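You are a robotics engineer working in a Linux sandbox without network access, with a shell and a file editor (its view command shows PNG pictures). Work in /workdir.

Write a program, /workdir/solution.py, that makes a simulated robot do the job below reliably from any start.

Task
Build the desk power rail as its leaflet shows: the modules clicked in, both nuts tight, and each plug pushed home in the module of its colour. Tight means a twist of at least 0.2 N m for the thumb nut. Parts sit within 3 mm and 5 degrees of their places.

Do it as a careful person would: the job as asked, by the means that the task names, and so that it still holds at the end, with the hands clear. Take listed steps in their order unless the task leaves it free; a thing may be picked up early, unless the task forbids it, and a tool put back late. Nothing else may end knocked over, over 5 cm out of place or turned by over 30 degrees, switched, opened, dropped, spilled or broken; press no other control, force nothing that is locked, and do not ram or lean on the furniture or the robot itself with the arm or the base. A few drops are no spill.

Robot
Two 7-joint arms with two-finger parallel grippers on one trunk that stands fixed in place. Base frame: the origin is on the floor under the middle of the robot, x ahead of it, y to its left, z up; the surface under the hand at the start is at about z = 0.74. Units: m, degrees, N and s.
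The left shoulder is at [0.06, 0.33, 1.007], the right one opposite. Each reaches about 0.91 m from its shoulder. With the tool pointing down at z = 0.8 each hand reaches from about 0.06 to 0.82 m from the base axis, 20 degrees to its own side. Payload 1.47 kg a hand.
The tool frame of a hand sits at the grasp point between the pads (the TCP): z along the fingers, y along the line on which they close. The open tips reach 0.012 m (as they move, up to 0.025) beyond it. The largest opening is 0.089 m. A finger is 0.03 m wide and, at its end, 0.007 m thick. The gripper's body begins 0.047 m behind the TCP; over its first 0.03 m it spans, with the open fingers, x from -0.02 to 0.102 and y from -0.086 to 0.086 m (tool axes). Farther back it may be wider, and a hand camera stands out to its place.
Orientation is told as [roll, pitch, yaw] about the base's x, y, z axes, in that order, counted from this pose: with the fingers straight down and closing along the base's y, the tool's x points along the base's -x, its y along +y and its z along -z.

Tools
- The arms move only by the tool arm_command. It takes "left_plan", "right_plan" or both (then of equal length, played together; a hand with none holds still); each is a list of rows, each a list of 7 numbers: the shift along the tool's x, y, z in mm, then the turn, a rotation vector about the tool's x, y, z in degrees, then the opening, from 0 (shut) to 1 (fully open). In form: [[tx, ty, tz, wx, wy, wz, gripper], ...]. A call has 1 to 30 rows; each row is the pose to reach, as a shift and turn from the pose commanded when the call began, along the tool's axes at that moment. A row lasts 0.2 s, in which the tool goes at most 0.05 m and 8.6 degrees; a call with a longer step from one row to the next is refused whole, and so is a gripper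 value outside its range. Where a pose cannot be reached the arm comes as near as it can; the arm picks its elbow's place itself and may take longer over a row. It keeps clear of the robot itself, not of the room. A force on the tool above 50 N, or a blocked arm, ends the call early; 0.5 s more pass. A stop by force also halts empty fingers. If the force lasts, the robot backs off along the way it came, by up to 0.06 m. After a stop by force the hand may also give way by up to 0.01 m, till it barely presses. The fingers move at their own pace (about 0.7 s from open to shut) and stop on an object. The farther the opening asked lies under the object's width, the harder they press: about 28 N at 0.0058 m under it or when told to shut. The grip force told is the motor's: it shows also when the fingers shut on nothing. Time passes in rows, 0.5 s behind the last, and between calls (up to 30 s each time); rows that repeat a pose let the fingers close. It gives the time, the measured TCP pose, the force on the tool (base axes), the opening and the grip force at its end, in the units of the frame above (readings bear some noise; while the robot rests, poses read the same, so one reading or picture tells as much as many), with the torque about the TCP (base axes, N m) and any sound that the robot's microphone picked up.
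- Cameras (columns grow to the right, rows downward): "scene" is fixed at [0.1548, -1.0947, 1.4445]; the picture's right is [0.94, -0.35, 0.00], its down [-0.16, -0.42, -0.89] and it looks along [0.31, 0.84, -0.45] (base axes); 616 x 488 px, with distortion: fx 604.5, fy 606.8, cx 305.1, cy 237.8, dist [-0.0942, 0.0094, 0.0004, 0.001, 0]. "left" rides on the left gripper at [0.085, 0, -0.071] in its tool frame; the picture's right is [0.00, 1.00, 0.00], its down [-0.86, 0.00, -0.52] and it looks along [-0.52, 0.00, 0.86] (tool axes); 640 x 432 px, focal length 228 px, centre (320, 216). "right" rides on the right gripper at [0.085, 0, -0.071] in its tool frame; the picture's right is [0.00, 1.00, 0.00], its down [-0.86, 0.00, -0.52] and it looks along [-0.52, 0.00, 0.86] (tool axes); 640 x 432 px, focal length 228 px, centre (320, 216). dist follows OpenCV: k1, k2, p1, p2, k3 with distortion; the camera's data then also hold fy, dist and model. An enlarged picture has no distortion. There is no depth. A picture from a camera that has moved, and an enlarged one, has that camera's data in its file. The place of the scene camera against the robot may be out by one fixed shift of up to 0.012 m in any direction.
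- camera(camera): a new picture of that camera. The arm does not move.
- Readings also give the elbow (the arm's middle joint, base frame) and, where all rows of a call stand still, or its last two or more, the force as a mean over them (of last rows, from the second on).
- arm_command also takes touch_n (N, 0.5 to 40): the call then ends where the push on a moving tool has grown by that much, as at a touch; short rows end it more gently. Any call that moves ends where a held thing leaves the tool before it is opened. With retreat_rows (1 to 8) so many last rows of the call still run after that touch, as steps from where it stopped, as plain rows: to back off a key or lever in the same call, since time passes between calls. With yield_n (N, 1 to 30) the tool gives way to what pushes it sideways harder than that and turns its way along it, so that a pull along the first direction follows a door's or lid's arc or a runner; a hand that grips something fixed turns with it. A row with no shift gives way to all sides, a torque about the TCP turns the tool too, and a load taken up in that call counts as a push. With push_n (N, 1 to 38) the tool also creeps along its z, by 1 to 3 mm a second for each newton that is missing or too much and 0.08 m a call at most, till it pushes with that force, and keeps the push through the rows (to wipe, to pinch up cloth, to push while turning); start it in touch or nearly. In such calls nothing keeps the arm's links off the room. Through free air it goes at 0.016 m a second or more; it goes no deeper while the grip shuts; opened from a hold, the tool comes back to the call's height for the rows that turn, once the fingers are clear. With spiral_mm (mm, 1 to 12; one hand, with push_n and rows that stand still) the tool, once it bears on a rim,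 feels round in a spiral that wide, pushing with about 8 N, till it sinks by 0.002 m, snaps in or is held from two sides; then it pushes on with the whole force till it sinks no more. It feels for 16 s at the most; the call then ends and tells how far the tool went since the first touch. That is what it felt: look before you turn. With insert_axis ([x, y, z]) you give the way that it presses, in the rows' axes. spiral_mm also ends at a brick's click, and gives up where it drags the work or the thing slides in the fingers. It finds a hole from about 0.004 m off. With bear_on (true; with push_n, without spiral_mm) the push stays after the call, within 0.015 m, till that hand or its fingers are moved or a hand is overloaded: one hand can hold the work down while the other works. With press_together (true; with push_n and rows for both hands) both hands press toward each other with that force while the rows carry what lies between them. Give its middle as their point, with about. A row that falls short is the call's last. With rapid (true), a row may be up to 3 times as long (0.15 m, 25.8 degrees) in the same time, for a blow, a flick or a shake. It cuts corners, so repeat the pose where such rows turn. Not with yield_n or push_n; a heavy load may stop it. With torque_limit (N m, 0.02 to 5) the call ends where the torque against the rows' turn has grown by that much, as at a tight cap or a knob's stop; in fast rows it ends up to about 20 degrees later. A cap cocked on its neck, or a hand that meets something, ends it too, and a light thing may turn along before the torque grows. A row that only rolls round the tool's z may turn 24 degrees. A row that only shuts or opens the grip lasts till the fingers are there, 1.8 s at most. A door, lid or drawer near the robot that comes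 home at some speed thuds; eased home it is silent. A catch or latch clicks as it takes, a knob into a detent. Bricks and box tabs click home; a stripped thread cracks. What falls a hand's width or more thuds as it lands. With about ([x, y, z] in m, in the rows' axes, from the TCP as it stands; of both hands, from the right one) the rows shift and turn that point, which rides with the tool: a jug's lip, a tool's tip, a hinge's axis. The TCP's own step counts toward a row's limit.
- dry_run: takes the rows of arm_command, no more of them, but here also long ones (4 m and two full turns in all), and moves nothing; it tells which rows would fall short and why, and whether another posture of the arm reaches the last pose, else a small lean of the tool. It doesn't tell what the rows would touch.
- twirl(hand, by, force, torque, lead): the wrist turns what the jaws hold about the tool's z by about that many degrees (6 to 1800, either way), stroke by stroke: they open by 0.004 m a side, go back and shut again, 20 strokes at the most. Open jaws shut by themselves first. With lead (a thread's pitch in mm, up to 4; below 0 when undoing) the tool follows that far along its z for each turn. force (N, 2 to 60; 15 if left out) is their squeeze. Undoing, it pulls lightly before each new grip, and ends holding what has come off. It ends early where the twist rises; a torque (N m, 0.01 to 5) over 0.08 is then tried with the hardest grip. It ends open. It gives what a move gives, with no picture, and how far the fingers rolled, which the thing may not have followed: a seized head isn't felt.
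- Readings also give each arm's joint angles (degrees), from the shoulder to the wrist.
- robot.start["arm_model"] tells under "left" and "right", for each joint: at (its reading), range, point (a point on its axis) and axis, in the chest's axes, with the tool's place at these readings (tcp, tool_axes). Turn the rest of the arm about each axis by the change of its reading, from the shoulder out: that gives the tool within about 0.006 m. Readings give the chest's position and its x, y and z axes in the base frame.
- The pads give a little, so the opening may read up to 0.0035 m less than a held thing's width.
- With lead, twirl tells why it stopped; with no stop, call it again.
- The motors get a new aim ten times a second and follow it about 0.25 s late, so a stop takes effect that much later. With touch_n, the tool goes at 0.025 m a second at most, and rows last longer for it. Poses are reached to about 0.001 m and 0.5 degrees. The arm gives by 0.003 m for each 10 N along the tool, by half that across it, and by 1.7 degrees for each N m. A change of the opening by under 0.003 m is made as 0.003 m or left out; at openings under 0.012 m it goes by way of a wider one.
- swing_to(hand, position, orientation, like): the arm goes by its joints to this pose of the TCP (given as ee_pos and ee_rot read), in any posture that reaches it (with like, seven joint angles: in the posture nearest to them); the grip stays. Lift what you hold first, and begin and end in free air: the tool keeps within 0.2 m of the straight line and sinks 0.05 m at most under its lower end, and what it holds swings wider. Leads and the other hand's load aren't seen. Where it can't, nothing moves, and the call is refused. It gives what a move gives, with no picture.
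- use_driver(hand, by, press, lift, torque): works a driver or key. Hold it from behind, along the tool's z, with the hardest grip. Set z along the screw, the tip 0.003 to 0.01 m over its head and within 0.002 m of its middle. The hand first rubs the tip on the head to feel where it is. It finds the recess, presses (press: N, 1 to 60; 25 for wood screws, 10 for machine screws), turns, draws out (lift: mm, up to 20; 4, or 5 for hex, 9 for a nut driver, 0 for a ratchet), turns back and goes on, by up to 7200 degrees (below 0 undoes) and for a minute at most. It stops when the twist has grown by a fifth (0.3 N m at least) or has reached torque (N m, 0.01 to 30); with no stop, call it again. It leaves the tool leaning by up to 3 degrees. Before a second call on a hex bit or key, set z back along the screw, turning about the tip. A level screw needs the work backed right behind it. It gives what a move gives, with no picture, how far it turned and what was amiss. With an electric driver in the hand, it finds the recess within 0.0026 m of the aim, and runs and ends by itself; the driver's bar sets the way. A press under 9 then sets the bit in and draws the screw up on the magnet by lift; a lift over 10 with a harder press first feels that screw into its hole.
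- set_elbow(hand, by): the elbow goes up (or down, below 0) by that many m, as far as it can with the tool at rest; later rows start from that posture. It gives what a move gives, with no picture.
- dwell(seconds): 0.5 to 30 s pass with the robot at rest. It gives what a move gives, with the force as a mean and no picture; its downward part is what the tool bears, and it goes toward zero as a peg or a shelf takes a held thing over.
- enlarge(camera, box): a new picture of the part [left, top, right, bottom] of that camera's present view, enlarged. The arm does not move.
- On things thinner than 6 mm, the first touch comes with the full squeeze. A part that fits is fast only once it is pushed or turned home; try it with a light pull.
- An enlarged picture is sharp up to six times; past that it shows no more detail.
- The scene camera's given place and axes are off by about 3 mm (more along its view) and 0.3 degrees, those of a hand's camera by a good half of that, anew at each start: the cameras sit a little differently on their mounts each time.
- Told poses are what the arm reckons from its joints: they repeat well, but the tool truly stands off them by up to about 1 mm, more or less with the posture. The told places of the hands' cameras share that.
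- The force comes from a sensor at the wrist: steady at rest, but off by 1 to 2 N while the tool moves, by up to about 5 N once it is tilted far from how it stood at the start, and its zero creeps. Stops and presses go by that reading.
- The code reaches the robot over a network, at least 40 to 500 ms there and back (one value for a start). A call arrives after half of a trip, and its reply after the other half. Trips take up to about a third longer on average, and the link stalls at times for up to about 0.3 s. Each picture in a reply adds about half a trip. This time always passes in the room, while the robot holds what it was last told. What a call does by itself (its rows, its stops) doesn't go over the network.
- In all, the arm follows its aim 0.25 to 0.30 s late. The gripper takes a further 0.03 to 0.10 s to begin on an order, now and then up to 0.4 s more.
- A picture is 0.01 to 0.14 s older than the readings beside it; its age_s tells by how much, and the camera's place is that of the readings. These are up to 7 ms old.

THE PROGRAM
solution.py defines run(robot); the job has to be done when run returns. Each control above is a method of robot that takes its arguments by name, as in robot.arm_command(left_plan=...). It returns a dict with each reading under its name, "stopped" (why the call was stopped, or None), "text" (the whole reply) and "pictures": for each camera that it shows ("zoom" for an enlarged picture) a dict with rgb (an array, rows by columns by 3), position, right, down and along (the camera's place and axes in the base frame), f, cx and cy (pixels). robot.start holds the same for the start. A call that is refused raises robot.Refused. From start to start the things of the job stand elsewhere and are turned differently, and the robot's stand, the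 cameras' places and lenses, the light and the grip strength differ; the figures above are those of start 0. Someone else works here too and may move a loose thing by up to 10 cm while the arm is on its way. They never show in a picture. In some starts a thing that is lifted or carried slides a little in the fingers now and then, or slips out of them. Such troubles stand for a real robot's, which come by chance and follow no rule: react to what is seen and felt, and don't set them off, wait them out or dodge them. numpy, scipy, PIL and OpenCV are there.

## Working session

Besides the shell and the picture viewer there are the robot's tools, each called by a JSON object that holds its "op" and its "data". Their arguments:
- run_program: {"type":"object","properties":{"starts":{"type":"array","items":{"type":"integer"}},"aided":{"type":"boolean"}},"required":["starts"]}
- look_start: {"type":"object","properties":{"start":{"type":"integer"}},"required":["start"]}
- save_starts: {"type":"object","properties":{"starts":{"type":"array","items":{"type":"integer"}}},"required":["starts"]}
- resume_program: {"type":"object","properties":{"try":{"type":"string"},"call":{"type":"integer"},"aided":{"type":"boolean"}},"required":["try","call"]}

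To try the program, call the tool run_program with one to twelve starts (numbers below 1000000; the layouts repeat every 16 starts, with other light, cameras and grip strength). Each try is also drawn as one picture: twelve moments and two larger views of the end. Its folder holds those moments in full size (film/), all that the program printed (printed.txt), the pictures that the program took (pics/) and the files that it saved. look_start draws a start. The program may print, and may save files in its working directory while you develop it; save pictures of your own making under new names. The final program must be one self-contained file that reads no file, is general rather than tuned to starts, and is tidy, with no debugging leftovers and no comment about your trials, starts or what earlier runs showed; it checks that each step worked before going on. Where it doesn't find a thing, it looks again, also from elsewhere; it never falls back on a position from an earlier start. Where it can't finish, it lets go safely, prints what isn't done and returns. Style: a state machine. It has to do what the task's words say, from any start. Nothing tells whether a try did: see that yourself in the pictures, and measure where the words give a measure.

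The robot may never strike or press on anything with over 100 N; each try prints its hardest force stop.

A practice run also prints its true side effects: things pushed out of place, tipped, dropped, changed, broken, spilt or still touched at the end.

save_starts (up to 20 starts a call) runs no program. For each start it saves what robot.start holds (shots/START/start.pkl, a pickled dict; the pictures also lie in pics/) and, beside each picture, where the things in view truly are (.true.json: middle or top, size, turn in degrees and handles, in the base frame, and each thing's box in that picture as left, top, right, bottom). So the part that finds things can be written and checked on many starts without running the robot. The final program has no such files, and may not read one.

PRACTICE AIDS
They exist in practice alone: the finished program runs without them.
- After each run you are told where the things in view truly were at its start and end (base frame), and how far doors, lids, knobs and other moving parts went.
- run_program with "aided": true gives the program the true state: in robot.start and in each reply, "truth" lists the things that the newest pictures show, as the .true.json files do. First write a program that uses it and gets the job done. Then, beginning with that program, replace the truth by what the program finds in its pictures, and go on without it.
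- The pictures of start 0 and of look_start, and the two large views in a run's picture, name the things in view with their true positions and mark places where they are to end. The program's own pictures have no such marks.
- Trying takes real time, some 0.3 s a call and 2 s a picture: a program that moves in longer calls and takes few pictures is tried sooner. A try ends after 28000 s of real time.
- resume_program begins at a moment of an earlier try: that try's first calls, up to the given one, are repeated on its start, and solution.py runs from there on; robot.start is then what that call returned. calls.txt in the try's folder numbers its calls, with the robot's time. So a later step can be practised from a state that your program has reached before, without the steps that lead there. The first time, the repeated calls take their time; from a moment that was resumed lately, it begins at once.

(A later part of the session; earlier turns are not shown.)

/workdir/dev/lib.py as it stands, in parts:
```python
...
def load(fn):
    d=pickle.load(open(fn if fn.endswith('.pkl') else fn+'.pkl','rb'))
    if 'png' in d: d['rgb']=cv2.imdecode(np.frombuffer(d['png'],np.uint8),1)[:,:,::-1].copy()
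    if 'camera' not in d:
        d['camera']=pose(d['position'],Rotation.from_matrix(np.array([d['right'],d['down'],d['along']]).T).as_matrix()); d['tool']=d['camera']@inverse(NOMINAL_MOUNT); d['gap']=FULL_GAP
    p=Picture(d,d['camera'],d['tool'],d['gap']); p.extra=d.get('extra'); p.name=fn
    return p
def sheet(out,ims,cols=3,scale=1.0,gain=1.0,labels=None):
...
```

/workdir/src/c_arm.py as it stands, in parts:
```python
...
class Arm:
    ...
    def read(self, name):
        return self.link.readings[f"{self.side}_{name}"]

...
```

```bash
cd /workdir && cat src/c_arm.py src/d_shape.py src/e_fit.py
```

```text
# ---------------------------------------------------------- arms and cameras

FULL_GAP = 88.8 * MM
ROW_SHIFT, ROW_TURN = 40 * MM, 8.0
NOMINAL_MOUNT = pose([0.085, 0, -0.071], np.array([Y, -unit([0.8563, 0, 0.5165]), unit([-0.5165, 0, 0.8563])]).T)


class Setback(Exception):
    """A step did not work out; the state machine looks again and retries."""


class Picture:
    """A pinhole picture with the pose of its camera and of the hand that took it."""

    def __init__(self, shot, camera, tool, gap):
        self.rgb = shot["rgb"]
        self.f, self.centre = shot["f"], np.array([shot["cx"], shot["cy"]])
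        self.camera, self.tool, self.gap = camera, tool, gap
        self.size = np.array(self.rgb.shape[1::-1])
        self.field = EdgeField(self)

    @property
    def eye(self):
        return self.camera[:3, 3]

    def project(self, points):
        local = (np.asarray(points) - self.eye) @ self.camera[:3, :3]
        return self.centre + self.f * local[..., :2] / np.maximum(local[..., 2:], 1e-3) - 0.5

    def rays(self, pixels):
        flat = (np.asarray(pixels) + 0.5 - self.centre) / self.f
        return np.concatenate([flat, np.ones_like(flat[..., :1])], axis=-1) @ self.camera[:3, :3].T

    def at_height(self, pixels, z):
        rays = self.rays(pixels)
        return self.eye + rays * (z - self.eye[2]) / rays[..., 2:]


class Link:
    """The robot's calls, keeping the newest readings."""

    def __init__(self, robot):
        self.robot, self.readings = robot, robot.start

    def __call__(self, name, **arguments):
        reply = getattr(self.robot, name)(**arguments)
        if "left_ee_pos" in reply:
            self.readings = reply
        return reply


class Arm:
    """One arm with its gripper and camera."""

    def __init__(self, link, side):
        self.link, self.side = link, side
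        self.sign = 1 if side == "left" else -1
        start = link.readings
        chest = pose(start["chest position"], np.array(start["chest axes"]).T)
        self.chain = Kinematics(start["arm_model"][side], chest)
        self.aim, self.opening = self.tool, FULL_GAP
        self.mount, self.told_mounts = NOMINAL_MOUNT, []

    def read(self, name):
        return self.link.readings[f"{self.side}_{name}"]

    @property
    def tool(self):
        R = Rotation.from_euler("xyz", self.read("ee_rot"), degrees=True).as_matrix()
        return pose(self.read("ee_pos"), R @ FINGERS_DOWN)

    @property
    def joints(self):
        return np.radians(self.read("joint angles"))

    @property
    def gap(self):
        return self.read("finger_gap")

    @property
    def force(self):
        return np.array(self.read("contact_force"))

    def play(self, poses, **options):
        """Run through the poses, a row each; gives the last reply."""
        while True:
            local = [inverse(self.aim) @ T for T in poses[:30]]
            wide = [i for i, T in enumerate(local) if i and np.linalg.norm(rotvec(T[:3, :3])) > 165]
            local = local[:wide[0]] if wide else local
            rows = [[*map(float, T[:3, 3] / MM), *map(float, rotvec(T[:3, :3])), float(self.opening / FULL_GAP)]
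                    for T in local]
            reply = self.link("arm_command", **{f"{self.side}_plan": rows}, **options)
            short = "out of reach" in reply["text"]
            self.aim = self.tool if reply["stopped"] or short or "push_n" in options else poses[len(rows) - 1]
            poses = poses[len(rows):]
            if reply["stopped"] or short or not poses:
                return reply

    def path(self, goal, start=None, step=ROW_SHIFT, wind=0):
        """Rows on a straight line that start and end gently; `wind` adds whole turns."""
        start = self.aim if start is None else start
        tilts = [align(-Z, T[:3, 2]) for T in (start, goal)]
        yaw = rotvec(tilts[1].T @ goal[:3, :3] @ start[:3, :3].T @ tilts[0])[2] + 360 * wind
        leans = [rotvec(t) for t in tilts]
        shift = goal[:3, 3] - start[:3, 3]
        way, sweep = np.linalg.norm(shift) + 1e-9, abs(yaw) + np.linalg.norm(leans[1] - leans[0]) + 1e-9
        length = max(way / step, sweep / ROW_TURN, 1e-6)
        ease = min(1.0, length * min(3 * MM / way, 1.5 / sweep))
        marks = [0.0]
        while marks[-1] < length - 1e-9:
            left = length - marks[-1]
            marks.append(marks[-1] + (left if left < 1.7 * ease and len(marks) > 1 else
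                                      min(1.0, ease + 1.5 * marks[-1], max(ease, 0.55 * left), left)))
        poses = []
        for s in 1 - np.array(marks[-2::-1]) / length:
            lean = Rotation.from_rotvec(leans[0] + s * (leans[1] - leans[0]), degrees=True).as_matrix()
            poses.append(pose(start[:3, 3] + s * shift, lean @ turn(Z, s * yaw) @ tilts[0].T @ start[:3, :3]))
        return poses

    def line(self, goal, step=ROW_SHIFT, **options):
        return self.play(self.path(goal, step=step), **options)

    def set_opening(self, gap):
        self.opening = float(np.clip(gap, 0, FULL_GAP))
        return self.play([self.aim])

    def follows(self, poses):
        """The least slack of the joints along these poses, from the present posture."""
        q, least = self.joints[None], []
        for T in poses[::-3][::-1]:
            q, miss = self.chain.converge(T[None], q, 4, settle=0.02)
            least.append(self.chain.slack(q)[0] if miss[0] < 2 * MM else -90.0)
        return min(least[len(least) // 4:])

    def swing(self, goal):
        q, _ = self.chain.solve([goal])
        euler = Rotation.from_matrix(goal[:3, :3] @ FINGERS_DOWN).as_euler("xyz", degrees=True)
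        reply = self.link("swing_to", hand=self.side, position=goal[:3, 3].tolist(),
                          orientation=euler.tolist(), like=np.degrees(q[0]).tolist())
        self.aim = self.tool if reply["stopped"] else goal
        return reply

    def wrap(self, shot):
        axes = np.array([shot["right"], shot["down"], shot["along"]]).T
        told = pose(shot["position"], Rotation.from_matrix(axes).as_matrix())
        self.told_mounts.append(inverse(self.tool) @ told)
        mounts = np.array(self.told_mounts)
        mean = pose(mounts[:, :3, 3].mean(axis=0), Rotation.from_matrix(mounts[:, :3, :3]).mean().as_matrix())
        tool = told @ inverse(mean)
        return Picture(shot, tool @ self.mount, tool, self.gap)

    def picture(self, pixel=(320, 216), zoom=1.0):
        """A picture, enlarged round a pixel of the full view."""
        if zoom <= 1:
            return self.wrap(self.link("camera", camera=self.side)["pictures"][self.side])
        half = np.array([320, 216]) / zoom
        middle = np.clip(pixel, half, np.array([640, 432]) - half)
        box = [*map(float, middle - half), *map(float, middle + half)]
        return self.wrap(self.link("enlarge", camera=self.side, box=box)["pictures"]["zoom"])

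    def close_up(self, point, span):
        """A picture that shows about `span` metres from top to bottom round the point."""
        local = apply(inverse(self.tool @ self.mount), point)
        zoom = np.clip(432 * local[2] / (228 * span), 1.0, 6.0)
        return self.picture(np.array([320, 216]) + 228 * local[:2] / local[2], zoom)


# ------------------------------------------------------------------ shapes

def box(x, y, z):
    """Limits in mm; a single number is a width about the middle."""
    return np.array([(-v / 2, v / 2) if np.isscalar(v) else v for v in (x, y, z)], float).T * MM


def stroke(a, b, spacing):
    """Points along a segment, with their tangents."""
    a, b = np.asarray(a, float), np.asarray(b, float)
    n = max(2, round(np.linalg.norm(b - a) / spacing))
    return np.hstack([a + np.outer((np.arange(n) + 0.5) / n, b - a), np.tile(unit(b - a), (n, 1))])


def ring(x, y, z, diameter, n=16):
    """Points of a level circle (mm), with their tangents."""
    t = (np.arange(n) + 0.5) * 2 * np.pi / n
    out = np.column_stack([np.cos(t), np.sin(t), 0 * t])
    return np.hstack([(np.array([x, y, z]) + out * diameter / 2) * MM, np.cross(Z, out)])


def frame(x, y, z, spacing=2 * MM):
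    """Points of a level rectangle (mm), with their tangents."""
    (x0, y0, _), (x1, y1, _) = box(x, y, 0)
    corners = [(x0, y0, z * MM), (x1, y0, z * MM), (x1, y1, z * MM), (x0, y1, z * MM)]
    return np.vstack([stroke(corners[i - 1], corners[i], spacing) for i in range(4)])


def box_edges(limits, spacing):
    parts = []
    for axis in range(3):
        others = [i for i in range(3) if i != axis]
        for sides in itertools.product((0, 1), repeat=2):
            ends = limits.copy()
            ends[:, others] = limits[sides, others]
            parts.append(stroke(*ends, spacing))
    return np.vstack(parts)


class Shape:
    """Boxes and upright cylinders, with the edges by which they are recognised."""

    def __init__(self, boxes=(), drums=(), marks=(), outlined=True, spacing=2.5 * MM):
        self.boxes = np.reshape(boxes, (-1, 2, 3))
        self.drums = np.reshape(drums, (-1, 2, 3))
        self.solids = np.concatenate([self.boxes, self.drums])
        self.bounds = np.array([self.solids[:, 0].min(axis=0), self.solids[:, 1].max(axis=0)])
        self.middle = self.bounds.mean(axis=0)
        self.radius = np.linalg.norm(self.bounds[1] - self.middle)
        self.outlined, self.spacing = outlined, spacing
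        lines = list(marks)
        if outlined:
            lines += [box_edges(b, spacing) for b in self.boxes]
            lines += [ring(*d.mean(axis=0)[:2] / MM, z / MM, (d[1, 0] - d[0, 0]) / MM, 24)
                      for d in self.drums for z in d[:, 2]]
        self.lines = np.vstack(lines) if lines else np.zeros((0, 6))

    def hides(self, eye, points, grow=-0.05 * MM):
        """Which points a solid hides from the eye (all in the shape's frame)."""
        way = (eye - points)[:, None] + 1e-12
        low, high = self.solids[:, 0] - grow, self.solids[:, 1] + grow
        a, b = (low - points[:, None]) / way, (high - points[:, None]) / way
        enter, leave = np.minimum(a, b).max(axis=2), np.maximum(a, b).min(axis=2)
        for i in range(len(self.boxes), len(self.solids)):
            off, flat = points[:, :2] - self.solids[i].mean(axis=0)[:2], way[:, 0, :2]
            nearest = -(off * flat).sum(axis=1) / (flat ** 2).sum(axis=1)
            room = ((high[i, 0] - low[i, 0]) / 2) ** 2 - ((off + nearest[:, None] * flat) ** 2).sum(axis=1)
            half = np.sqrt(np.maximum(room, 0) / (flat ** 2).sum(axis=1))
            enter[:, i], leave[:, i] = np.maximum(enter[:, i], nearest - half), np.minimum(leave[:, i], nearest + half)
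        return (np.maximum(enter, 0) < np.minimum(leave, 1)).any(axis=1)

    def edges(self, eye):
        """The edge points that are seen from the eye, with their tangents."""
        lines = [self.lines]
        for low, high in self.drums if self.outlined else ():
            middle, r = (low + high) / 2, (high[0] - low[0]) / 2
            toward = (eye - middle) * [1, 1, 0]
            cos = r / max(np.linalg.norm(toward), r)
            for side in (-1, 1):
                at = middle + r * unit(toward) @ turn(Z, side * np.degrees(np.arccos(cos)))
                lines.append(stroke([*at[:2], low[2]], [*at[:2], high[2]], self.spacing))
        lines = np.vstack(lines)
        return lines[~self.hides(eye, lines[:, :3])]


# ---------------------------------------------------- fitting shapes to edges

class EdgeField:
    """Measures how far the nearest edge of a picture lies from expected edge points."""

    def __init__(self, picture):
        self.picture, self.levels = picture, {}

    def level(self, k):
        """The picture at 1 / 2**k of its size, and the slope that its grain alone gives."""
        if k not in self.levels:
            image = cv2.pyrDown(self.level(k - 1)[0]) if k else \
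                cv2.GaussianBlur(self.picture.rgb.astype(np.float32), (0, 0), 0.8)
            slope = np.linalg.norm(image[::3, 2:] - image[::3, :-2], axis=2) / 2
            self.levels[k] = image, float(np.percentile(slope, 35))
        return self.levels[k]

    def search(self, pixels, normals, reach):
        """Offsets along the normals (pixels) and the strengths (0 to 1) of the edges there."""
        k = int(np.clip(np.log2(max(reach, 1) / 3.5), 0, 3))
        image, grain = self.level(k)
        n = int(np.clip(np.ceil(reach / 2 ** k), 2, 9)) + 2
        steps = np.arange(-n, n + 1)
        grid = (pixels[:, None, None] / 2 ** k + steps[:, None] * normals[:, None, None]
                + np.array([-2.0, 0, 2])[:, None, None] * (normals[:, ::-1] * [1, -1])[:, None, None])
        grid = grid.reshape(len(pixels), -1, 2).astype(np.float32)
        values = cv2.remap(image, grid, None, cv2.INTER_LINEAR, borderMode=cv2.BORDER_REPLICATE)
        values = values.reshape(len(pixels), 3, -1, 3)
        across = values.mean(axis=1)
        slope = np.linalg.norm(across[:, 2:] - across[:, :-2], axis=2) / 2
        along = np.linalg.norm(values[:, 2, 2:-2] - values[:, 0, 2:-2], axis=2) / 4
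        before, peak, after = slope[:, :-2], slope[:, 1:-1], slope[:, 2:]
        offsets = (steps[2:-2] + np.clip(0.5 * (after - before) / (2 * peak - before - after + 1e-6), -0.5, 0.5)) * 2 ** k
        clear = np.maximum(peak - 1.5 * along - grain, 0) * ((peak >= before) & (peak >= after))
        strength = clear / (clear + 1.0 + grain)
        best = np.argmax(strength * np.exp(-(offsets / reach) ** 2 * 1.5), axis=1)
        rows = np.arange(len(pixels))
        return offsets[rows, best], strength[rows, best]


def visible_edges(shape, T, picture, screens):
    """The shape's edge points in the base frame that the picture shows."""
    lines = shape.edges(apply(inverse(T), picture.eye))
    points = apply(T, lines[:, :3])
    pixels = picture.project(points)
    keep = ((pixels > 4) & (pixels < picture.size - 5)).all(axis=1)
    for screen, S, margin in screens(picture):
        back = inverse(S)
        keep[keep] = ~screen.hides(apply(back, picture.eye), apply(back, points[keep]), margin)
    return lines[keep]


def measure(lines, T, picture, reach):
    """For each edge point: its miss (m), the edge's strength and the way that a shift acts."""
    points, tangents = apply(T, lines[:, :3]), lines[:, 3:] @ T[:3, :3].T
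    pixels = picture.project(points)
    run = picture.project(points + tangents * MM) - pixels
    normals = unit(run[:, ::-1] * [1, -1] + 1e-9)
    scale = ((points - picture.eye) @ picture.camera[:3, 2]) / picture.f
    offsets, strength = picture.field.search(pixels, normals, reach / np.median(scale))
    slant = ((pixels - picture.centre) * normals).sum(axis=1, keepdims=True) / picture.f
    ways = np.hstack([normals, -slant]) @ picture.camera[:3, :3].T
    length = np.minimum(np.linalg.norm(run, axis=1) * scale / MM, 1)
    return offsets * scale, strength, ways, length


def no_screens(picture):
    return ()


WIDE, NEAR, FINE = (4, 4, 3, 2, 1.4, 1, 0.7), (2.5, 1.8, 1.2, 0.8, 0.6, 0.6), (1.0, 0.7, 0.6, 0.6)


def fit(shape, T, pictures, reaches=NEAR, leeway=None, screens=no_screens, axes=np.eye(3)):
    """Move the shape from pose T onto the pictures' edges.

    `reaches` are the search widths of the rounds (mm). `leeway` (mm and degrees, along
    `axes`) ties the result to T. Gives the pose and the share of edges that were found.
    """
    start, pivot = T, shape.middle
    leeway = np.array([20] * 3 + [40] * 3 if leeway is None else leeway) * np.repeat([MM, np.pi / 180], 3)
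    tie = np.kron(np.eye(2), axes.T) / leeway[:, None]
    for i, reach in enumerate(np.array(reaches) * MM):
        if i % 3 == 0 or i == len(reaches) - 1:
            seen = [(p, visible_edges(shape, T, p, screens)) for p in pictures]
            seen = [(p, lines) for p, lines in seen if len(lines)]
        if not seen:
            return T, 0.0
        miss, strength, ways, length = map(np.concatenate, zip(*(measure(l, T, p, reach) for p, l in seen)))
        levers = (np.vstack([l[:, :3] for _, l in seen]) - pivot) @ T[:3, :3].T
        J = np.hstack([ways, np.cross(levers, ways)])
        drift = np.concatenate([apply(start, pivot) - apply(T, pivot), np.radians(rotvec(start[:3, :3] @ T[:3, :3].T))])
        step = np.zeros(6)
        for width in reach * np.array([1.0, 0.5, 0.35]):
            weight = length * strength / (1 + ((miss - J @ step) / width) ** 2) ** 2 / (1.5 * reach) ** 2
            step = np.linalg.solve((J.T * weight) @ J + tie.T @ tie, (J.T * weight) @ miss + tie.T @ tie @ drift)
        R = Rotation.from_rotvec(step[3:]).as_matrix() @ T[:3, :3]
        T = pose(apply(T, pivot) + step[:3] - R @ pivot, R)
    found = strength * np.exp(-((miss - J @ step) / (0.6 * reach)) ** 2)
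    return T, float(found @ length / length.sum())
```

```bash
cd /workdir && cat dev/lib.py dev/dbg.py dev/e3.py dev/t5.py tools_truth.py
```

```text
import pickle,time,glob,sys,os
for f in sorted(glob.glob('/workdir/src/[a-f]_*.py')): exec(compile(open(f).read(),f,'exec'))
np.set_printoptions(precision=4,suppress=True,linewidth=200)
def load(fn):
    d=pickle.load(open(fn if fn.endswith('.pkl') else fn+'.pkl','rb'))
    if 'png' in d: d['rgb']=cv2.imdecode(np.frombuffer(d['png'],np.uint8),1)[:,:,::-1].copy()
    if 'camera' not in d:
        d['camera']=pose(d['position'],Rotation.from_matrix(np.array([d['right'],d['down'],d['along']]).T).as_matrix()); d['tool']=d['camera']@inverse(NOMINAL_MOUNT); d['gap']=FULL_GAP
    p=Picture(d,d['camera'],d['tool'],d['gap']); p.extra=d.get('extra'); p.name=fn
    return p
def sheet(out,ims,cols=3,scale=1.0,gain=1.0,labels=None):
    o=[]
    for i,im in enumerate(ims):
        im=np.clip(im[:,:,::-1]*gain,0,255).astype('uint8')
        if scale!=1: im=cv2.resize(im,None,fx=scale,fy=scale,interpolation=cv2.INTER_AREA if scale<1 else cv2.INTER_CUBIC)
        im=np.ascontiguousarray(im)
        if labels: cv2.putText(im,str(labels[i]),(4,14),0,0.45,(0,255,255),1)
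        o.append(im)
    H=max(i.shape[0] for i in o);W=max(i.shape[1] for i in o)
    o=[cv2.copyMakeBorder(i,0,H-i.shape[0],0,W-i.shape[1],0) for i in o]
    while len(o)%cols: o.append(np.zeros_like(o[0]))
    cv2.imwrite('/workdir/view/'+out+'.png',np.vstack([np.hstack(o[i:i+cols]) for i in range(0,len(o),cols)]))
def overlay(pic,items,up=1,gain=1.0,screens=no_screens):
    im=np.clip(pic.rgb*gain,0,255).astype('uint8')
    if up!=1: im=cv2.resize(im,None,fx=up,fy=up,interpolation=cv2.INTER_CUBIC)
    for shape,T in items:
        l=visible_edges(shape,T,pic,screens)
        if not len(l): continue
        m,s,w,ln=measure(l,T,pic,0.6*MM)
        for uv,mm,ss in zip(pic.project(apply(T,l[:,:3])),m,s):
            ok=ss*np.exp(-(mm/0.36/MM)**2)
            cv2.circle(im,tuple(np.round(((uv+0.5)*up-0.5)*16).astype(int)),20,(0,255,255) if ok>0.3 else (255,0,255),-1,cv2.LINE_AA,4)
    return im
def all_lines(shape,eye):
    h=shape.hides; shape.hides=lambda e,p,g=0: np.zeros(len(p),bool)
    l=shape.edges(eye); shape.hides=h
    return l
def bundle(make,par,free,inst,reaches=(1.2,0.8,0.6,0.5,0.5,0.4,0.4),screens=no_screens,verbose=True,psig=3.0):
    """inst: list of dict(pics,T,leeway,prior)"""
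    par=dict(par); par0=dict(par)
    for reach in np.array(reaches)*MM:
        sh=make(**par); pert=[make(**{**par,k:par[k]+1e-4}) for k in free]
        H=np.eye(len(free))/psig**2; g=np.array([par0[k]-par[k] for k in free])/psig**2; back=[]; sc=[]
        for I in inst:
            T=I['T']; Js=[];Ms=[];Ws=[];F=[]
            for p in I['pics']:
                eye=apply(inverse(T),p.eye); L=all_lines(sh,eye)
                P=apply(T,L[:,:3]); uv=p.project(P)
                keep=~sh.hides(eye,L[:,:3])&((uv>4)&(uv<p.size-5)).all(1)
                for s,S,m in screens(p): keep&=~s.hides(apply(inverse(S),p.eye),apply(inverse(S),P),m)
                if keep.sum()<3: continue
                miss,st,ways,ln=measure(L[keep],T,p,reach)
                D=[]
                for q in pert:
                    L2=all_lines(q,eye)
                    D.append((((L2[keep,:3]-L[keep,:3])@T[:3,:3].T)*ways).sum(1)/1e-4 if len(L2)==len(L) else np.zeros(keep.sum()))
                lev=(L[keep,:3]-sh.middle)@T[:3,:3].T
                Js.append(np.column_stack([ways,np.cross(lev,ways)]+D)); Ms.append(miss); Ws.append(ln*st/(1+(miss/(0.5*reach))**2)**2/(1.5*reach)**2)
                F.append((st*np.exp(-(miss/0.36/MM)**2)@ln/ln.sum()))
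            J=np.vstack(Js);M=np.concatenate(Ms);W=np.concatenate(Ws); I['score']=np.mean(F)
            A=(J.T*W)@J; b=(J.T*W)@M
            lw=np.array(I.get('leeway',[20]*3+[40]*3))*np.repeat([MM,np.pi/180],3); S=I.get('prior',T)
            drift=np.concatenate([apply(S,sh.middle)-apply(T,sh.middle),np.radians(rotvec(S[:3,:3]@T[:3,:3].T))])
            A[:6,:6]+=np.diag(1/lw**2); b[:6]+=drift/lw**2
            Ai=np.linalg.inv(A[:6,:6]); H+=A[6:,6:]-A[6:,:6]@Ai@A[:6,6:]; g+=b[6:]-A[6:,:6]@Ai@b[:6]; back.append((Ai,A[:6,6:],b[:6]))
        d=np.linalg.solve(H,g)
        for k,x in zip(free,d): par[k]+=x
        for I,(Ai,B,b) in zip(inst,back):
            step=Ai@(b-B@d); T=I['T']; R=Rotation.from_rotvec(step[3:]).as_matrix()@T[:3,:3]
            I['T']=pose(apply(T,sh.middle)+step[:3]-R@sh.middle,R)
    if verbose: print({k:(round(float(par[k]),2),round(float(s),2)) for k,s in zip(free,np.sqrt(np.diag(np.linalg.inv(H))))},'score %.2f'%np.mean([I['score'] for I in inst]))
    return par
RUNS=sorted(glob.glob('/workdir/runs/00[67]_*/'))
def finger_marks(px=15,pz=11,bx=16.3,bt=6.4,cz=10.6,py=0,g=44.4):
    m=[]
    for s in (-1,1):
        P=lambda x,y,z: np.array([x,s*(g+y),z])*MM
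        m+=[stroke(P(bx,bt,-2),P(bx,bt,8),0.5*MM),stroke(P(15.3,2.8,cz),P(15.3,5.4,cz),0.15*MM),
            stroke(P(-11,py,pz),P(11,py,pz),1.0*MM),stroke(P(-px,py,-8),P(-px,py,7),0.8*MM)]
    return Shape([box(1,1,(-60,-59))],marks=m,outlined=False)
_mounts={}
def mount_of(d,h):
    if (d,h) not in _mounts:
        pics=[load(d+f'fing_{h}_{k}') for k in 'ab']
        for p in pics: p.camera=NOMINAL_MOUNT
        T,s=max((fit(finger_marks(),pose(NOMINAL_MOUNT[:3,2]*k*MM),pics,WIDE+FINE,leeway=[5,5,5,.15,.15,.15]) for k in (-3,0,3)),key=lambda x:x[1])
        _mounts[d,h]=(inverse(T)@NOMINAL_MOUNT,T,s,pics)
    return _mounts[d,h]
def cload(f):
    p=load(f); h='left' if 'left' in os.path.basename(f) else 'right'
    p.camera=p.tool@mount_of(os.path.dirname(f)+'/',h)[0]; p.hand=h
    return p


import pickle, time
_n=[0]
def keep(name, pic, extra=None):
    d=dict(f=pic.f,cx=pic.centre[0],cy=pic.centre[1],camera=pic.camera,tool=pic.tool,gap=pic.gap,extra=extra,
           png=cv2.imencode('.png',pic.rgb[:,:,::-1])[1].tobytes())
    pickle.dump(d,open(name+'.pkl','wb'))
def notes(reply):
    return [l for l in reply['text'].split('\n') if not l.startswith(('left_','right_','time','chest')) and 'joints allow' not in l]
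def show(arm, tag='', reply=None):
    r=arm.link.readings
    print(tag,'t',r['time'],arm.read('ee_pos'),arm.read('ee_rot'),'F',arm.read('contact_force'),'M',arm.read('moment'),'gap',arm.gap,arm.read('gripper_force'),'q',[round(x) for x in arm.read('joint angles')],r['stopped'],notes(r))
def camera_pose(arm, eye, R):
    return pose(np.array(eye)-R@arm.mount[:3,3], R)
def goto(arm,T):
    best=max(((arm.follows(p),-len(p),i,p) for i,p in enumerate([arm.path(T,wind=w) for w in (0,-1,1)])),key=lambda x:(min(x[0],8),x[1]))
    r=arm.play(best[3])
    if r['stopped'] or notes(r) or apart(arm.tool,T)[0]>0.002: show(arm,'GOTO %.1f %s'%(best[0],T[:3,3]))
def run(robot):
    link=Link(robot); arms={h:Arm(link,h) for h in HANDS}
    truth={}
    def note(r):
        for t in r.get('truth',[]): truth[(t['name'],tuple(t['centre']))]=t
    note(robot.start)
    old=link.__class__.__call__
    def call(self,name,**k):
        r=old(self,name,**k); note(r); return r
    link.__class__.__call__=call
    for h,a in arms.items():
        a.swing(pose([0.36,a.sign*0.42,1.0],hand_down(180))); show(a,'park')
    for h,a in arms.items():
        goto(a,pose([0.34,a.sign*0.12,0.86],hand_down(180,10)))
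        for g in (0.45,0.0,1):
            a.set_opening(g*FULL_GAP); show(a,'open %.2f'%g)
            if g<1: keep(f'fing_{h}_{g}',a.picture((320,300),2.5))
        keep(f'fing_{h}_a',a.picture((210,300),4)); keep(f'fing_{h}_b',a.picture((430,300),4)); keep(f'fing_{h}_full',a.picture())
        if h=='right':
            goto(a,camera_pose(a,[0.58,-0.2,1.1],hand_down(180,15))); keep('overview',a.picture())
        goto(a,pose([0.36,a.sign*0.42,1.0],hand_down(180)))
    for h,a in arms.items():
        for i,y in enumerate((0.46,0.28,0.10)):
            goto(a,camera_pose(a,[0.59,a.sign*y,1.10],hand_down(-90*a.sign,15)))
            keep(f'survey_{h}_{i}',a.picture((320,135),1.6))
        if h=='left':
            fy=[t for (n,c),t in truth.items() if n=='red charger'][0]['centre']
            goto(a,camera_pose(a,[0.55,fy[1]-0.2,1.06],hand_down(0,-20)))
            keep('leaflet',a.close_up([fy[0]+0.16,fy[1]-0.3,0.84],0.3))
        for k,((n,c),t) in enumerate(sorted(truth.items(),key=lambda x:x[0][1][1]*a.sign)):
            if n in ('rail fascia','red charger','orange usb stick','blue network tester') or 'purple' in n or (c[1]>0)!=(h=='left'): continue
            for j,dy in enumerate((-0.08,0.08)):
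                eye=np.array([min(c[0],0.74),c[1]+dy*a.sign,0.97])
                goto(a,camera_pose(a,eye,hand_down(180,15)))
                keep(f'part_{h}{k}_{j}',a.close_up(c,0.085),t)
        fy=[t for (n,c),t in truth.items() if n=='red charger'][0]['centre']
        for j,(yaw,lean,dx,dy) in enumerate([(180,15,0,0.05),(-90*a.sign,0,0.0,0.11)]):
            c=np.array([fy[0]-0.17,fy[1]-0.3+a.sign*0.16,0.77])
            goto(a,camera_pose(a,c+[dx,dy*(a.sign if j==0 else -a.sign),0.2],hand_down(yaw,lean)))
            keep(f'rail_{h}_{j}',a.close_up(c,0.12))
        goto(a,pose([0.36,a.sign*0.42,1.0],hand_down(180)))
    pickle.dump(list(truth.values()),open('truth.pkl','wb'))
exec(open('/workdir/dev/lib.py').read())
inst=[dict(pics=mount_of(d,h)[3],T=mount_of(d,h)[1],prior=pose(),leeway=[1.5,1.5,1.5,.12,.12,.12],name=d[-8:]+h) for d in RUNS for h in HANDS]
par=bundle(finger_marks,dict(px=15,pz=11,bx=16.3,bt=6.4,cz=10.6,py=0),['pz','bx','bt','cz'],inst,psig=1.0)
for I in inst: print(I['name'],I['T'][:3,3]/MM@NOMINAL_MOUNT[:3,:3],round(I['score'],2))
def module(w=11.1,wf=9.6,L=22.5,l=20,h=28,hs=21,hf=9):
    return Shape([box(2*wf,2*L,(0,hs)),box(2*w,2*l,(hf,h))])
faces=[np.eye(3),turn(Y,90),turn(Y,-90),turn(X,180)]
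groups={'narrow':[], 'wide':[], 'block':[], 'nut':[]}
def block(w=17,L=22.5,h=22,d=7): return Shape([box(2*w,2*L,(0,h))],marks=[ring(0,0,h,d)])
def nut(D=25.4,h=15,hc=5,dc=14,d=6): return Shape(drums=[box(D,D,(hc,h)),box(dc,dc,(0,hc))],marks=[ring(0,0,h,d),ring(0,0,0,d)])
def wide(w=22.3,wf=21,L=22.5,l=20,h=28,hs=21,hf=9): return module(w,wf,L,l,h,hs,hf)
mk={'narrow':module,'wide':wide,'block':block,'nut':nut}
for d in RUNS:
    for f in sorted(glob.glob(d+'part*_0.pkl')):
        pics=[cload(f),cload(f.replace('_0.pkl','_1.pkl'))]; t=pics[0].extra
        if t.get('tilt') not in (0,90,180) or 'switch' in t['name']: continue
        g='nut' if 'nut' in t['name'] else 'block' if 'block' in t['name'] else 'wide' if 'socket' in t['name'] else 'narrow' if 'module' in t['name'] else None
        if g is None or (g=='narrow' and t['foot_top_z'][1]-t['foot_top_z'][0]>0.03): continue
        sh=mk[g](); best=[]
        for F in ([faces[0]] if t['tilt']==0 else [faces[3]] if t['tilt']==180 else faces[1:3]):
            R=turn(Z,t['yaw'])@F; T=pose(np.array(t['centre'])-R@sh.middle,R)
            best.append(fit(sh,T,pics,NEAR,leeway=[5,5,5,1,1,5]))
        T,s=max(best,key=lambda x:x[1])
        if s>0.3: groups[g].append(dict(pics=pics,T=T,t=t,name=f[-30:],alt=sorted(b[1] for b in best),d=d))
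        else: print('bad',f,t['name'],s)
import inspect
out={}
for g,inst in groups.items():
    par={k:v.default for k,v in inspect.signature(mk[g]).parameters.items()}
    print(g,len(inst)); out[g]=bundle(mk[g],par,list(par),inst)
    sh=mk[g](**out[g])
    for I in inst: I['err']=(apply(I['T'],sh.middle)-I['t']['centre'])/MM
    print(' err mean',np.mean([I['err'] for I in inst],0),'sd',np.std([I['err'] for I in inst],0))
for d in RUNS:
    for h in HANDS:
        e=[I['err'] for g in groups.values() for I in g if I['d']==d and I['pics'][0].hand==h]
        print(d[-8:],h,len(e),np.mean(e,0),np.std(e,0), 'mount along',round(mount_of(d,h)[1][:3,3]/MM@NOMINAL_MOUNT[:3,2],2))
print([np.round(I['alt'],2).tolist() for I in groups['narrow'] if len(I['alt'])>1])
sheet('a',[overlay(p,[(mk[g](**out[g]),I['T'])]) for g in groups for I in groups[g][:1] for p in I['pics']]+[overlay(p,[(mk['narrow'](**out['narrow']),I['T'])]) for I in groups['narrow'][8:9] for p in I['pics'][:1]],3)
import json,sys
for s in range(16):
    seen={}
    for c in ['scene','left','right']:
        for t in json.load(open(f'shots/{s}/pics/000_{c}.true.json'))['things']:
            seen[(t['name'],tuple(t['centre']) if 'centre' in t else str(t))]=t
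    print('--- start',s)
    for k,t in sorted(seen.items()):
        print('  %-22s'%t['name'],t.get('centre'),'yaw',t.get('yaw'),'tilt',t.get('tilt'),t.get('foot_top_z'), {a:b for a,b in t.items() if a not in ('name','centre','yaw','tilt','foot_top_z','box','size')} or '')
```

View /workdir/view/a.png

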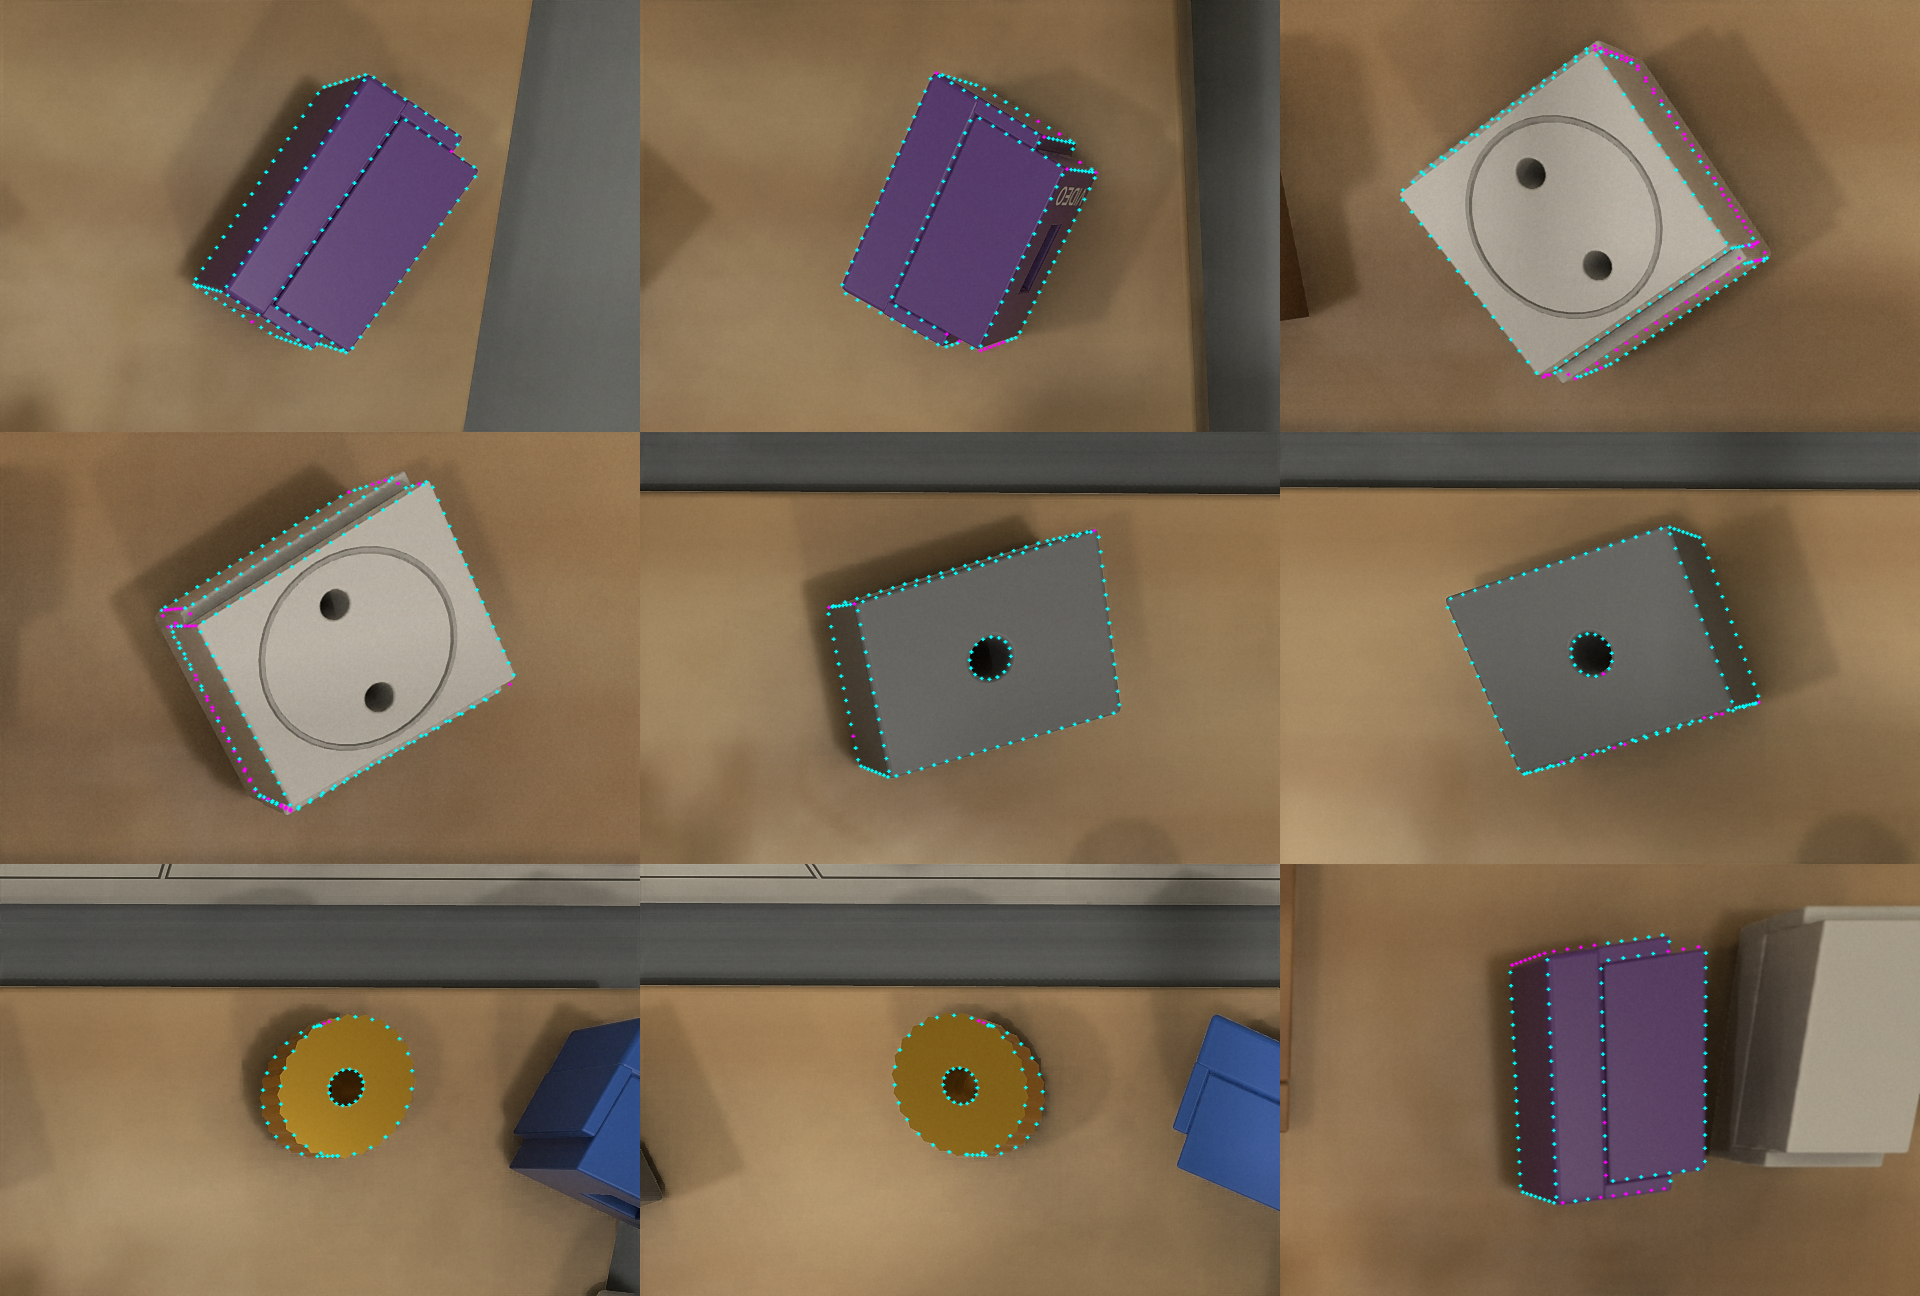

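View /workdir/start0/pics/000_scene.png

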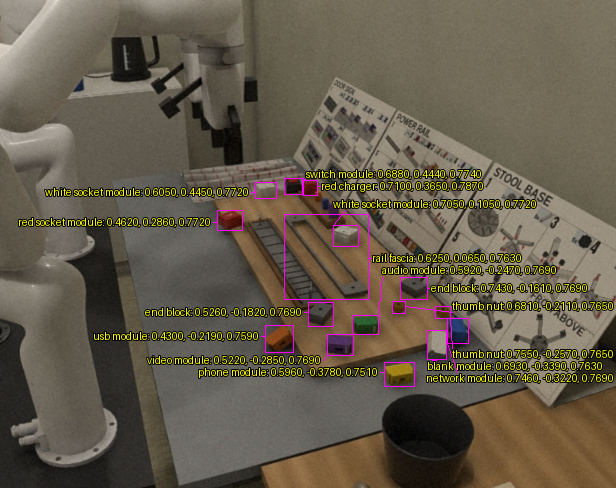

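```bash
cd /workdir && ls runs/004_start0 runs/006_start0 runs/007_start18 && cat shots/0/pics/000_scene.true.json | head -c 6000
```

```text
runs/004_start0:
audio.pkl
audio.png
calls.txt
endblock.pkl
endblock.png
fascia_end.pkl
fascia_end.png
film
film.png
nut.pkl
nut.png
phone.pkl
phone.png
pics
plugs1.pkl
plugs1.png
plugs2.pkl
plugs2.png
printed.txt
rail_l.pkl
rail_l.png
rail_r.pkl
rail_r.png
rail_r_end.pkl
rail_r_end.png
rail_r_full.pkl
rail_r_full.png
rail_r_top.pkl
rail_r_top.png
red.pkl
red.png
solution.py
switch.pkl
switch.png
video.pkl
video.png
white.pkl
white.png

runs/006_start0:
calls.txt
film
film.png
fing_left_0.0.pkl
fing_left_0.45.pkl
fing_left_a.pkl
fing_left_b.pkl
fing_left_full.pkl
fing_right_0.0.pkl
fing_right_0.45.pkl
fing_right_a.pkl
fing_right_b.pkl
fing_right_full.pkl
leaflet.pkl
part_left11_0.pkl
part_left11_1.pkl
part_left12_0.pkl
part_left12_1.pkl
part_left13_0.pkl
part_left13_1.pkl
part_left14_0.pkl
part_left14_1.pkl
part_left15_0.pkl
part_left15_1.pkl
part_right10_0.pkl
part_right10_1.pkl
part_right11_0.pkl
part_right11_1.pkl
part_right12_0.pkl
part_right12_1.pkl
part_right13_0.pkl
part_right13_1.pkl
part_right14_0.pkl
part_right14_1.pkl
part_right15_0.pkl
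part_right15_1.pkl
part_right6_0.pkl
part_right6_1.pkl
part_right7_0.pkl
part_right7_1.pkl
part_right8_0.pkl
part_right8_1.pkl
part_right9_0.pkl
part_right9_1.pkl
pics
printed.txt
rail_left_0.pkl
rail_left_1.pkl
rail_right_0.pkl
rail_right_1.pkl
solution.py
survey_left_0.pkl
survey_left_1.pkl
survey_left_2.pkl
survey_right_0.pkl
survey_right_1.pkl
survey_right_2.pkl
truth.pkl

runs/007_start18:
calls.txt
film
film.png
fing_left_0.0.pkl
fing_left_0.45.pkl
fing_left_a.pkl
fing_left_b.pkl
fing_left_full.pkl
fing_right_0.0.pkl
fing_right_0.45.pkl
fing_right_a.pkl
fing_right_b.pkl
fing_right_full.pkl
leaflet.pkl
overview.pkl
part_left10_0.pkl
part_left10_1.pkl
part_left11_0.pkl
part_left11_1.pkl
part_left12_0.pkl
part_left12_1.pkl
part_left13_0.pkl
part_left13_1.pkl
part_left15_0.pkl
part_left15_1.pkl
part_left8_0.pkl
part_left8_1.pkl
part_right10_0.pkl
part_right10_1.pkl
part_right11_0.pkl
part_right11_1.pkl
part_right12_0.pkl
part_right12_1.pkl
part_right13_0.pkl
part_right13_1.pkl
part_right14_0.pkl
part_right14_1.pkl
part_right15_0.pkl
part_right15_1.pkl
part_right8_0.pkl
part_right8_1.pkl
part_right9_0.pkl
part_right9_1.pkl
pics
printed.txt
rail_left_0.pkl
rail_left_1.pkl
rail_right_0.pkl
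rail_right_1.pkl
solution.py
survey_left_0.pkl
survey_left_1.pkl
survey_left_2.pkl
survey_right_0.pkl
survey_right_1.pkl
survey_right_2.pkl
truth.pkl
{"time_s": 0.0, "things": [{"name": "end block", "centre": [0.526, -0.182, 0.769], "size": [0.034, 0.045, 0.022], "yaw": 132.0, "tilt": 0, "foot_top_z": [0.758, 0.78], "box": [308, 302, 333, 326]}, {"name": "end block", "centre": [0.743, -0.161, 0.769], "size": [0.034, 0.045, 0.022], "yaw": 17.0, "tilt": 0, "foot_top_z": [0.758, 0.78], "box": [400, 277, 427, 299]}, {"name": "rail fascia", "centre": [0.625, 0.065, 0.763], "size": [0.4, 0.052, 0.011], "yaw": -90.0, "tilt": 0, "foot_top_z": [0.758, 0.769], "box": [284, 214, 368, 299]}, {"name": "switch module", "centre": [0.688, 0.444, 0.774], "size": [0.045, 0.045, 0.032], "yaw": 78.0, "tilt": 0, "foot_top_z": [0.758, 0.79], "box": [284, 178, 302, 194]}, {"name": "white socket module", "centre": [0.605, 0.445, 0.772], "size": [0.045, 0.045, 0.028], "yaw": 3.0, "tilt": 0, "foot_top_z": [0.758, 0.786], "box": [255, 182, 276, 198]}, {"name": "white socket module", "centre": [0.705, 0.105, 0.772], "size": [0.045, 0.045, 0.028], "yaw": -58.0, "tilt": 0, "foot_top_z": [0.758, 0.786], "box": [333, 225, 358, 246]}, {"name": "red socket module", "centre": [0.462, 0.286, 0.772], "size": [0.045, 0.045, 0.028], "yaw": -161.0, "tilt": 0, "foot_top_z": [0.758, 0.786], "box": [217, 210, 242, 230]}, {"name": "blank module", "centre": [0.693, -0.339, 0.763], "size": [0.022, 0.045, 0.028], "yaw": -90.0, "tilt": 77, "foot_top_z": [0.74, 0.786], "box": [427, 330, 446, 359]}, {"name": "usb module", "centre": [0.43, -0.219, 0.759], "size": [0.022, 0.045, 0.028], "yaw": -172.0, "tilt": 90, "foot_top_z": [0.74, 0.778], "box": [265, 325, 293, 352]}, {"name": "phone module", "centre": [0.596, -0.378,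 0.751], "size": [0.022, 0.045, 0.028], "yaw": -3.0, "tilt": 90, "foot_top_z": [0.74, 0.762], "box": [384, 362, 414, 386]}, {"name": "network module", "centre": [0.746, -0.322, 0.769], "size": [0.022, 0.045, 0.028], "yaw": -105.0, "tilt": 90, "foot_top_z": [0.758, 0.78], "box": [447, 318, 468, 343]}, {"name": "audio module", "centre": [0.592, -0.247, 0.769], "size": [0.022, 0.045, 0.028], "yaw": 88.0, "tilt": 90, "foot_top_z": [0.758, 0.78], "box": [352, 315, 378, 334]}, {"name": "video module", "centre": [0.522, -0.285, 0.769], "size": [0.022, 0.045, 0.028], "yaw": 66.0, "tilt": 90, "foot_top_z": [0.758, 0.78], "box": [327, 334, 353, 355]}, {"name": "thumb nut", "centre": [0.681, -0.211, 0.765], "size": [0.026, 0.025, 0.015], "yaw": 28.0, "tilt": 0, "foot_top_z": [0.758, 0.773], "box": [392, 301, 405, 313]}, {"name": "thumb nut", "centre": [0.755, -0.257, 0.765], "size": [0.026, 0.025, 0.015], "yaw": 51.0, "tilt": 0, "foot_top_z": [0.758, 0.773], "box": [435, 306, 450, 318]}, {"name": "red charger", "centre": [0.71, 0.365, 0.787], "size": [0.024, 0.036, 0.05], "yaw": -90.0, "tilt": 0, "foot_top_z": [0.762, 0.812], "box": [303, 180, 317, 195]}]}
```

```bash
cd /workdir && cat > dev/t6.py <<'EOF'
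exec(open('/workdir/dev/lib.py').read())
d='runs/004_start0/'
ims=[load(d+n).rgb for n in 'rail_r rail_r_top rail_r_end rail_l plugs1 plugs2 fascia_end red switch'.split()]
sheet('a',ims,3,gain=1.3)
EOF
python3 dev/t6.py
```

```text
(no output)
```

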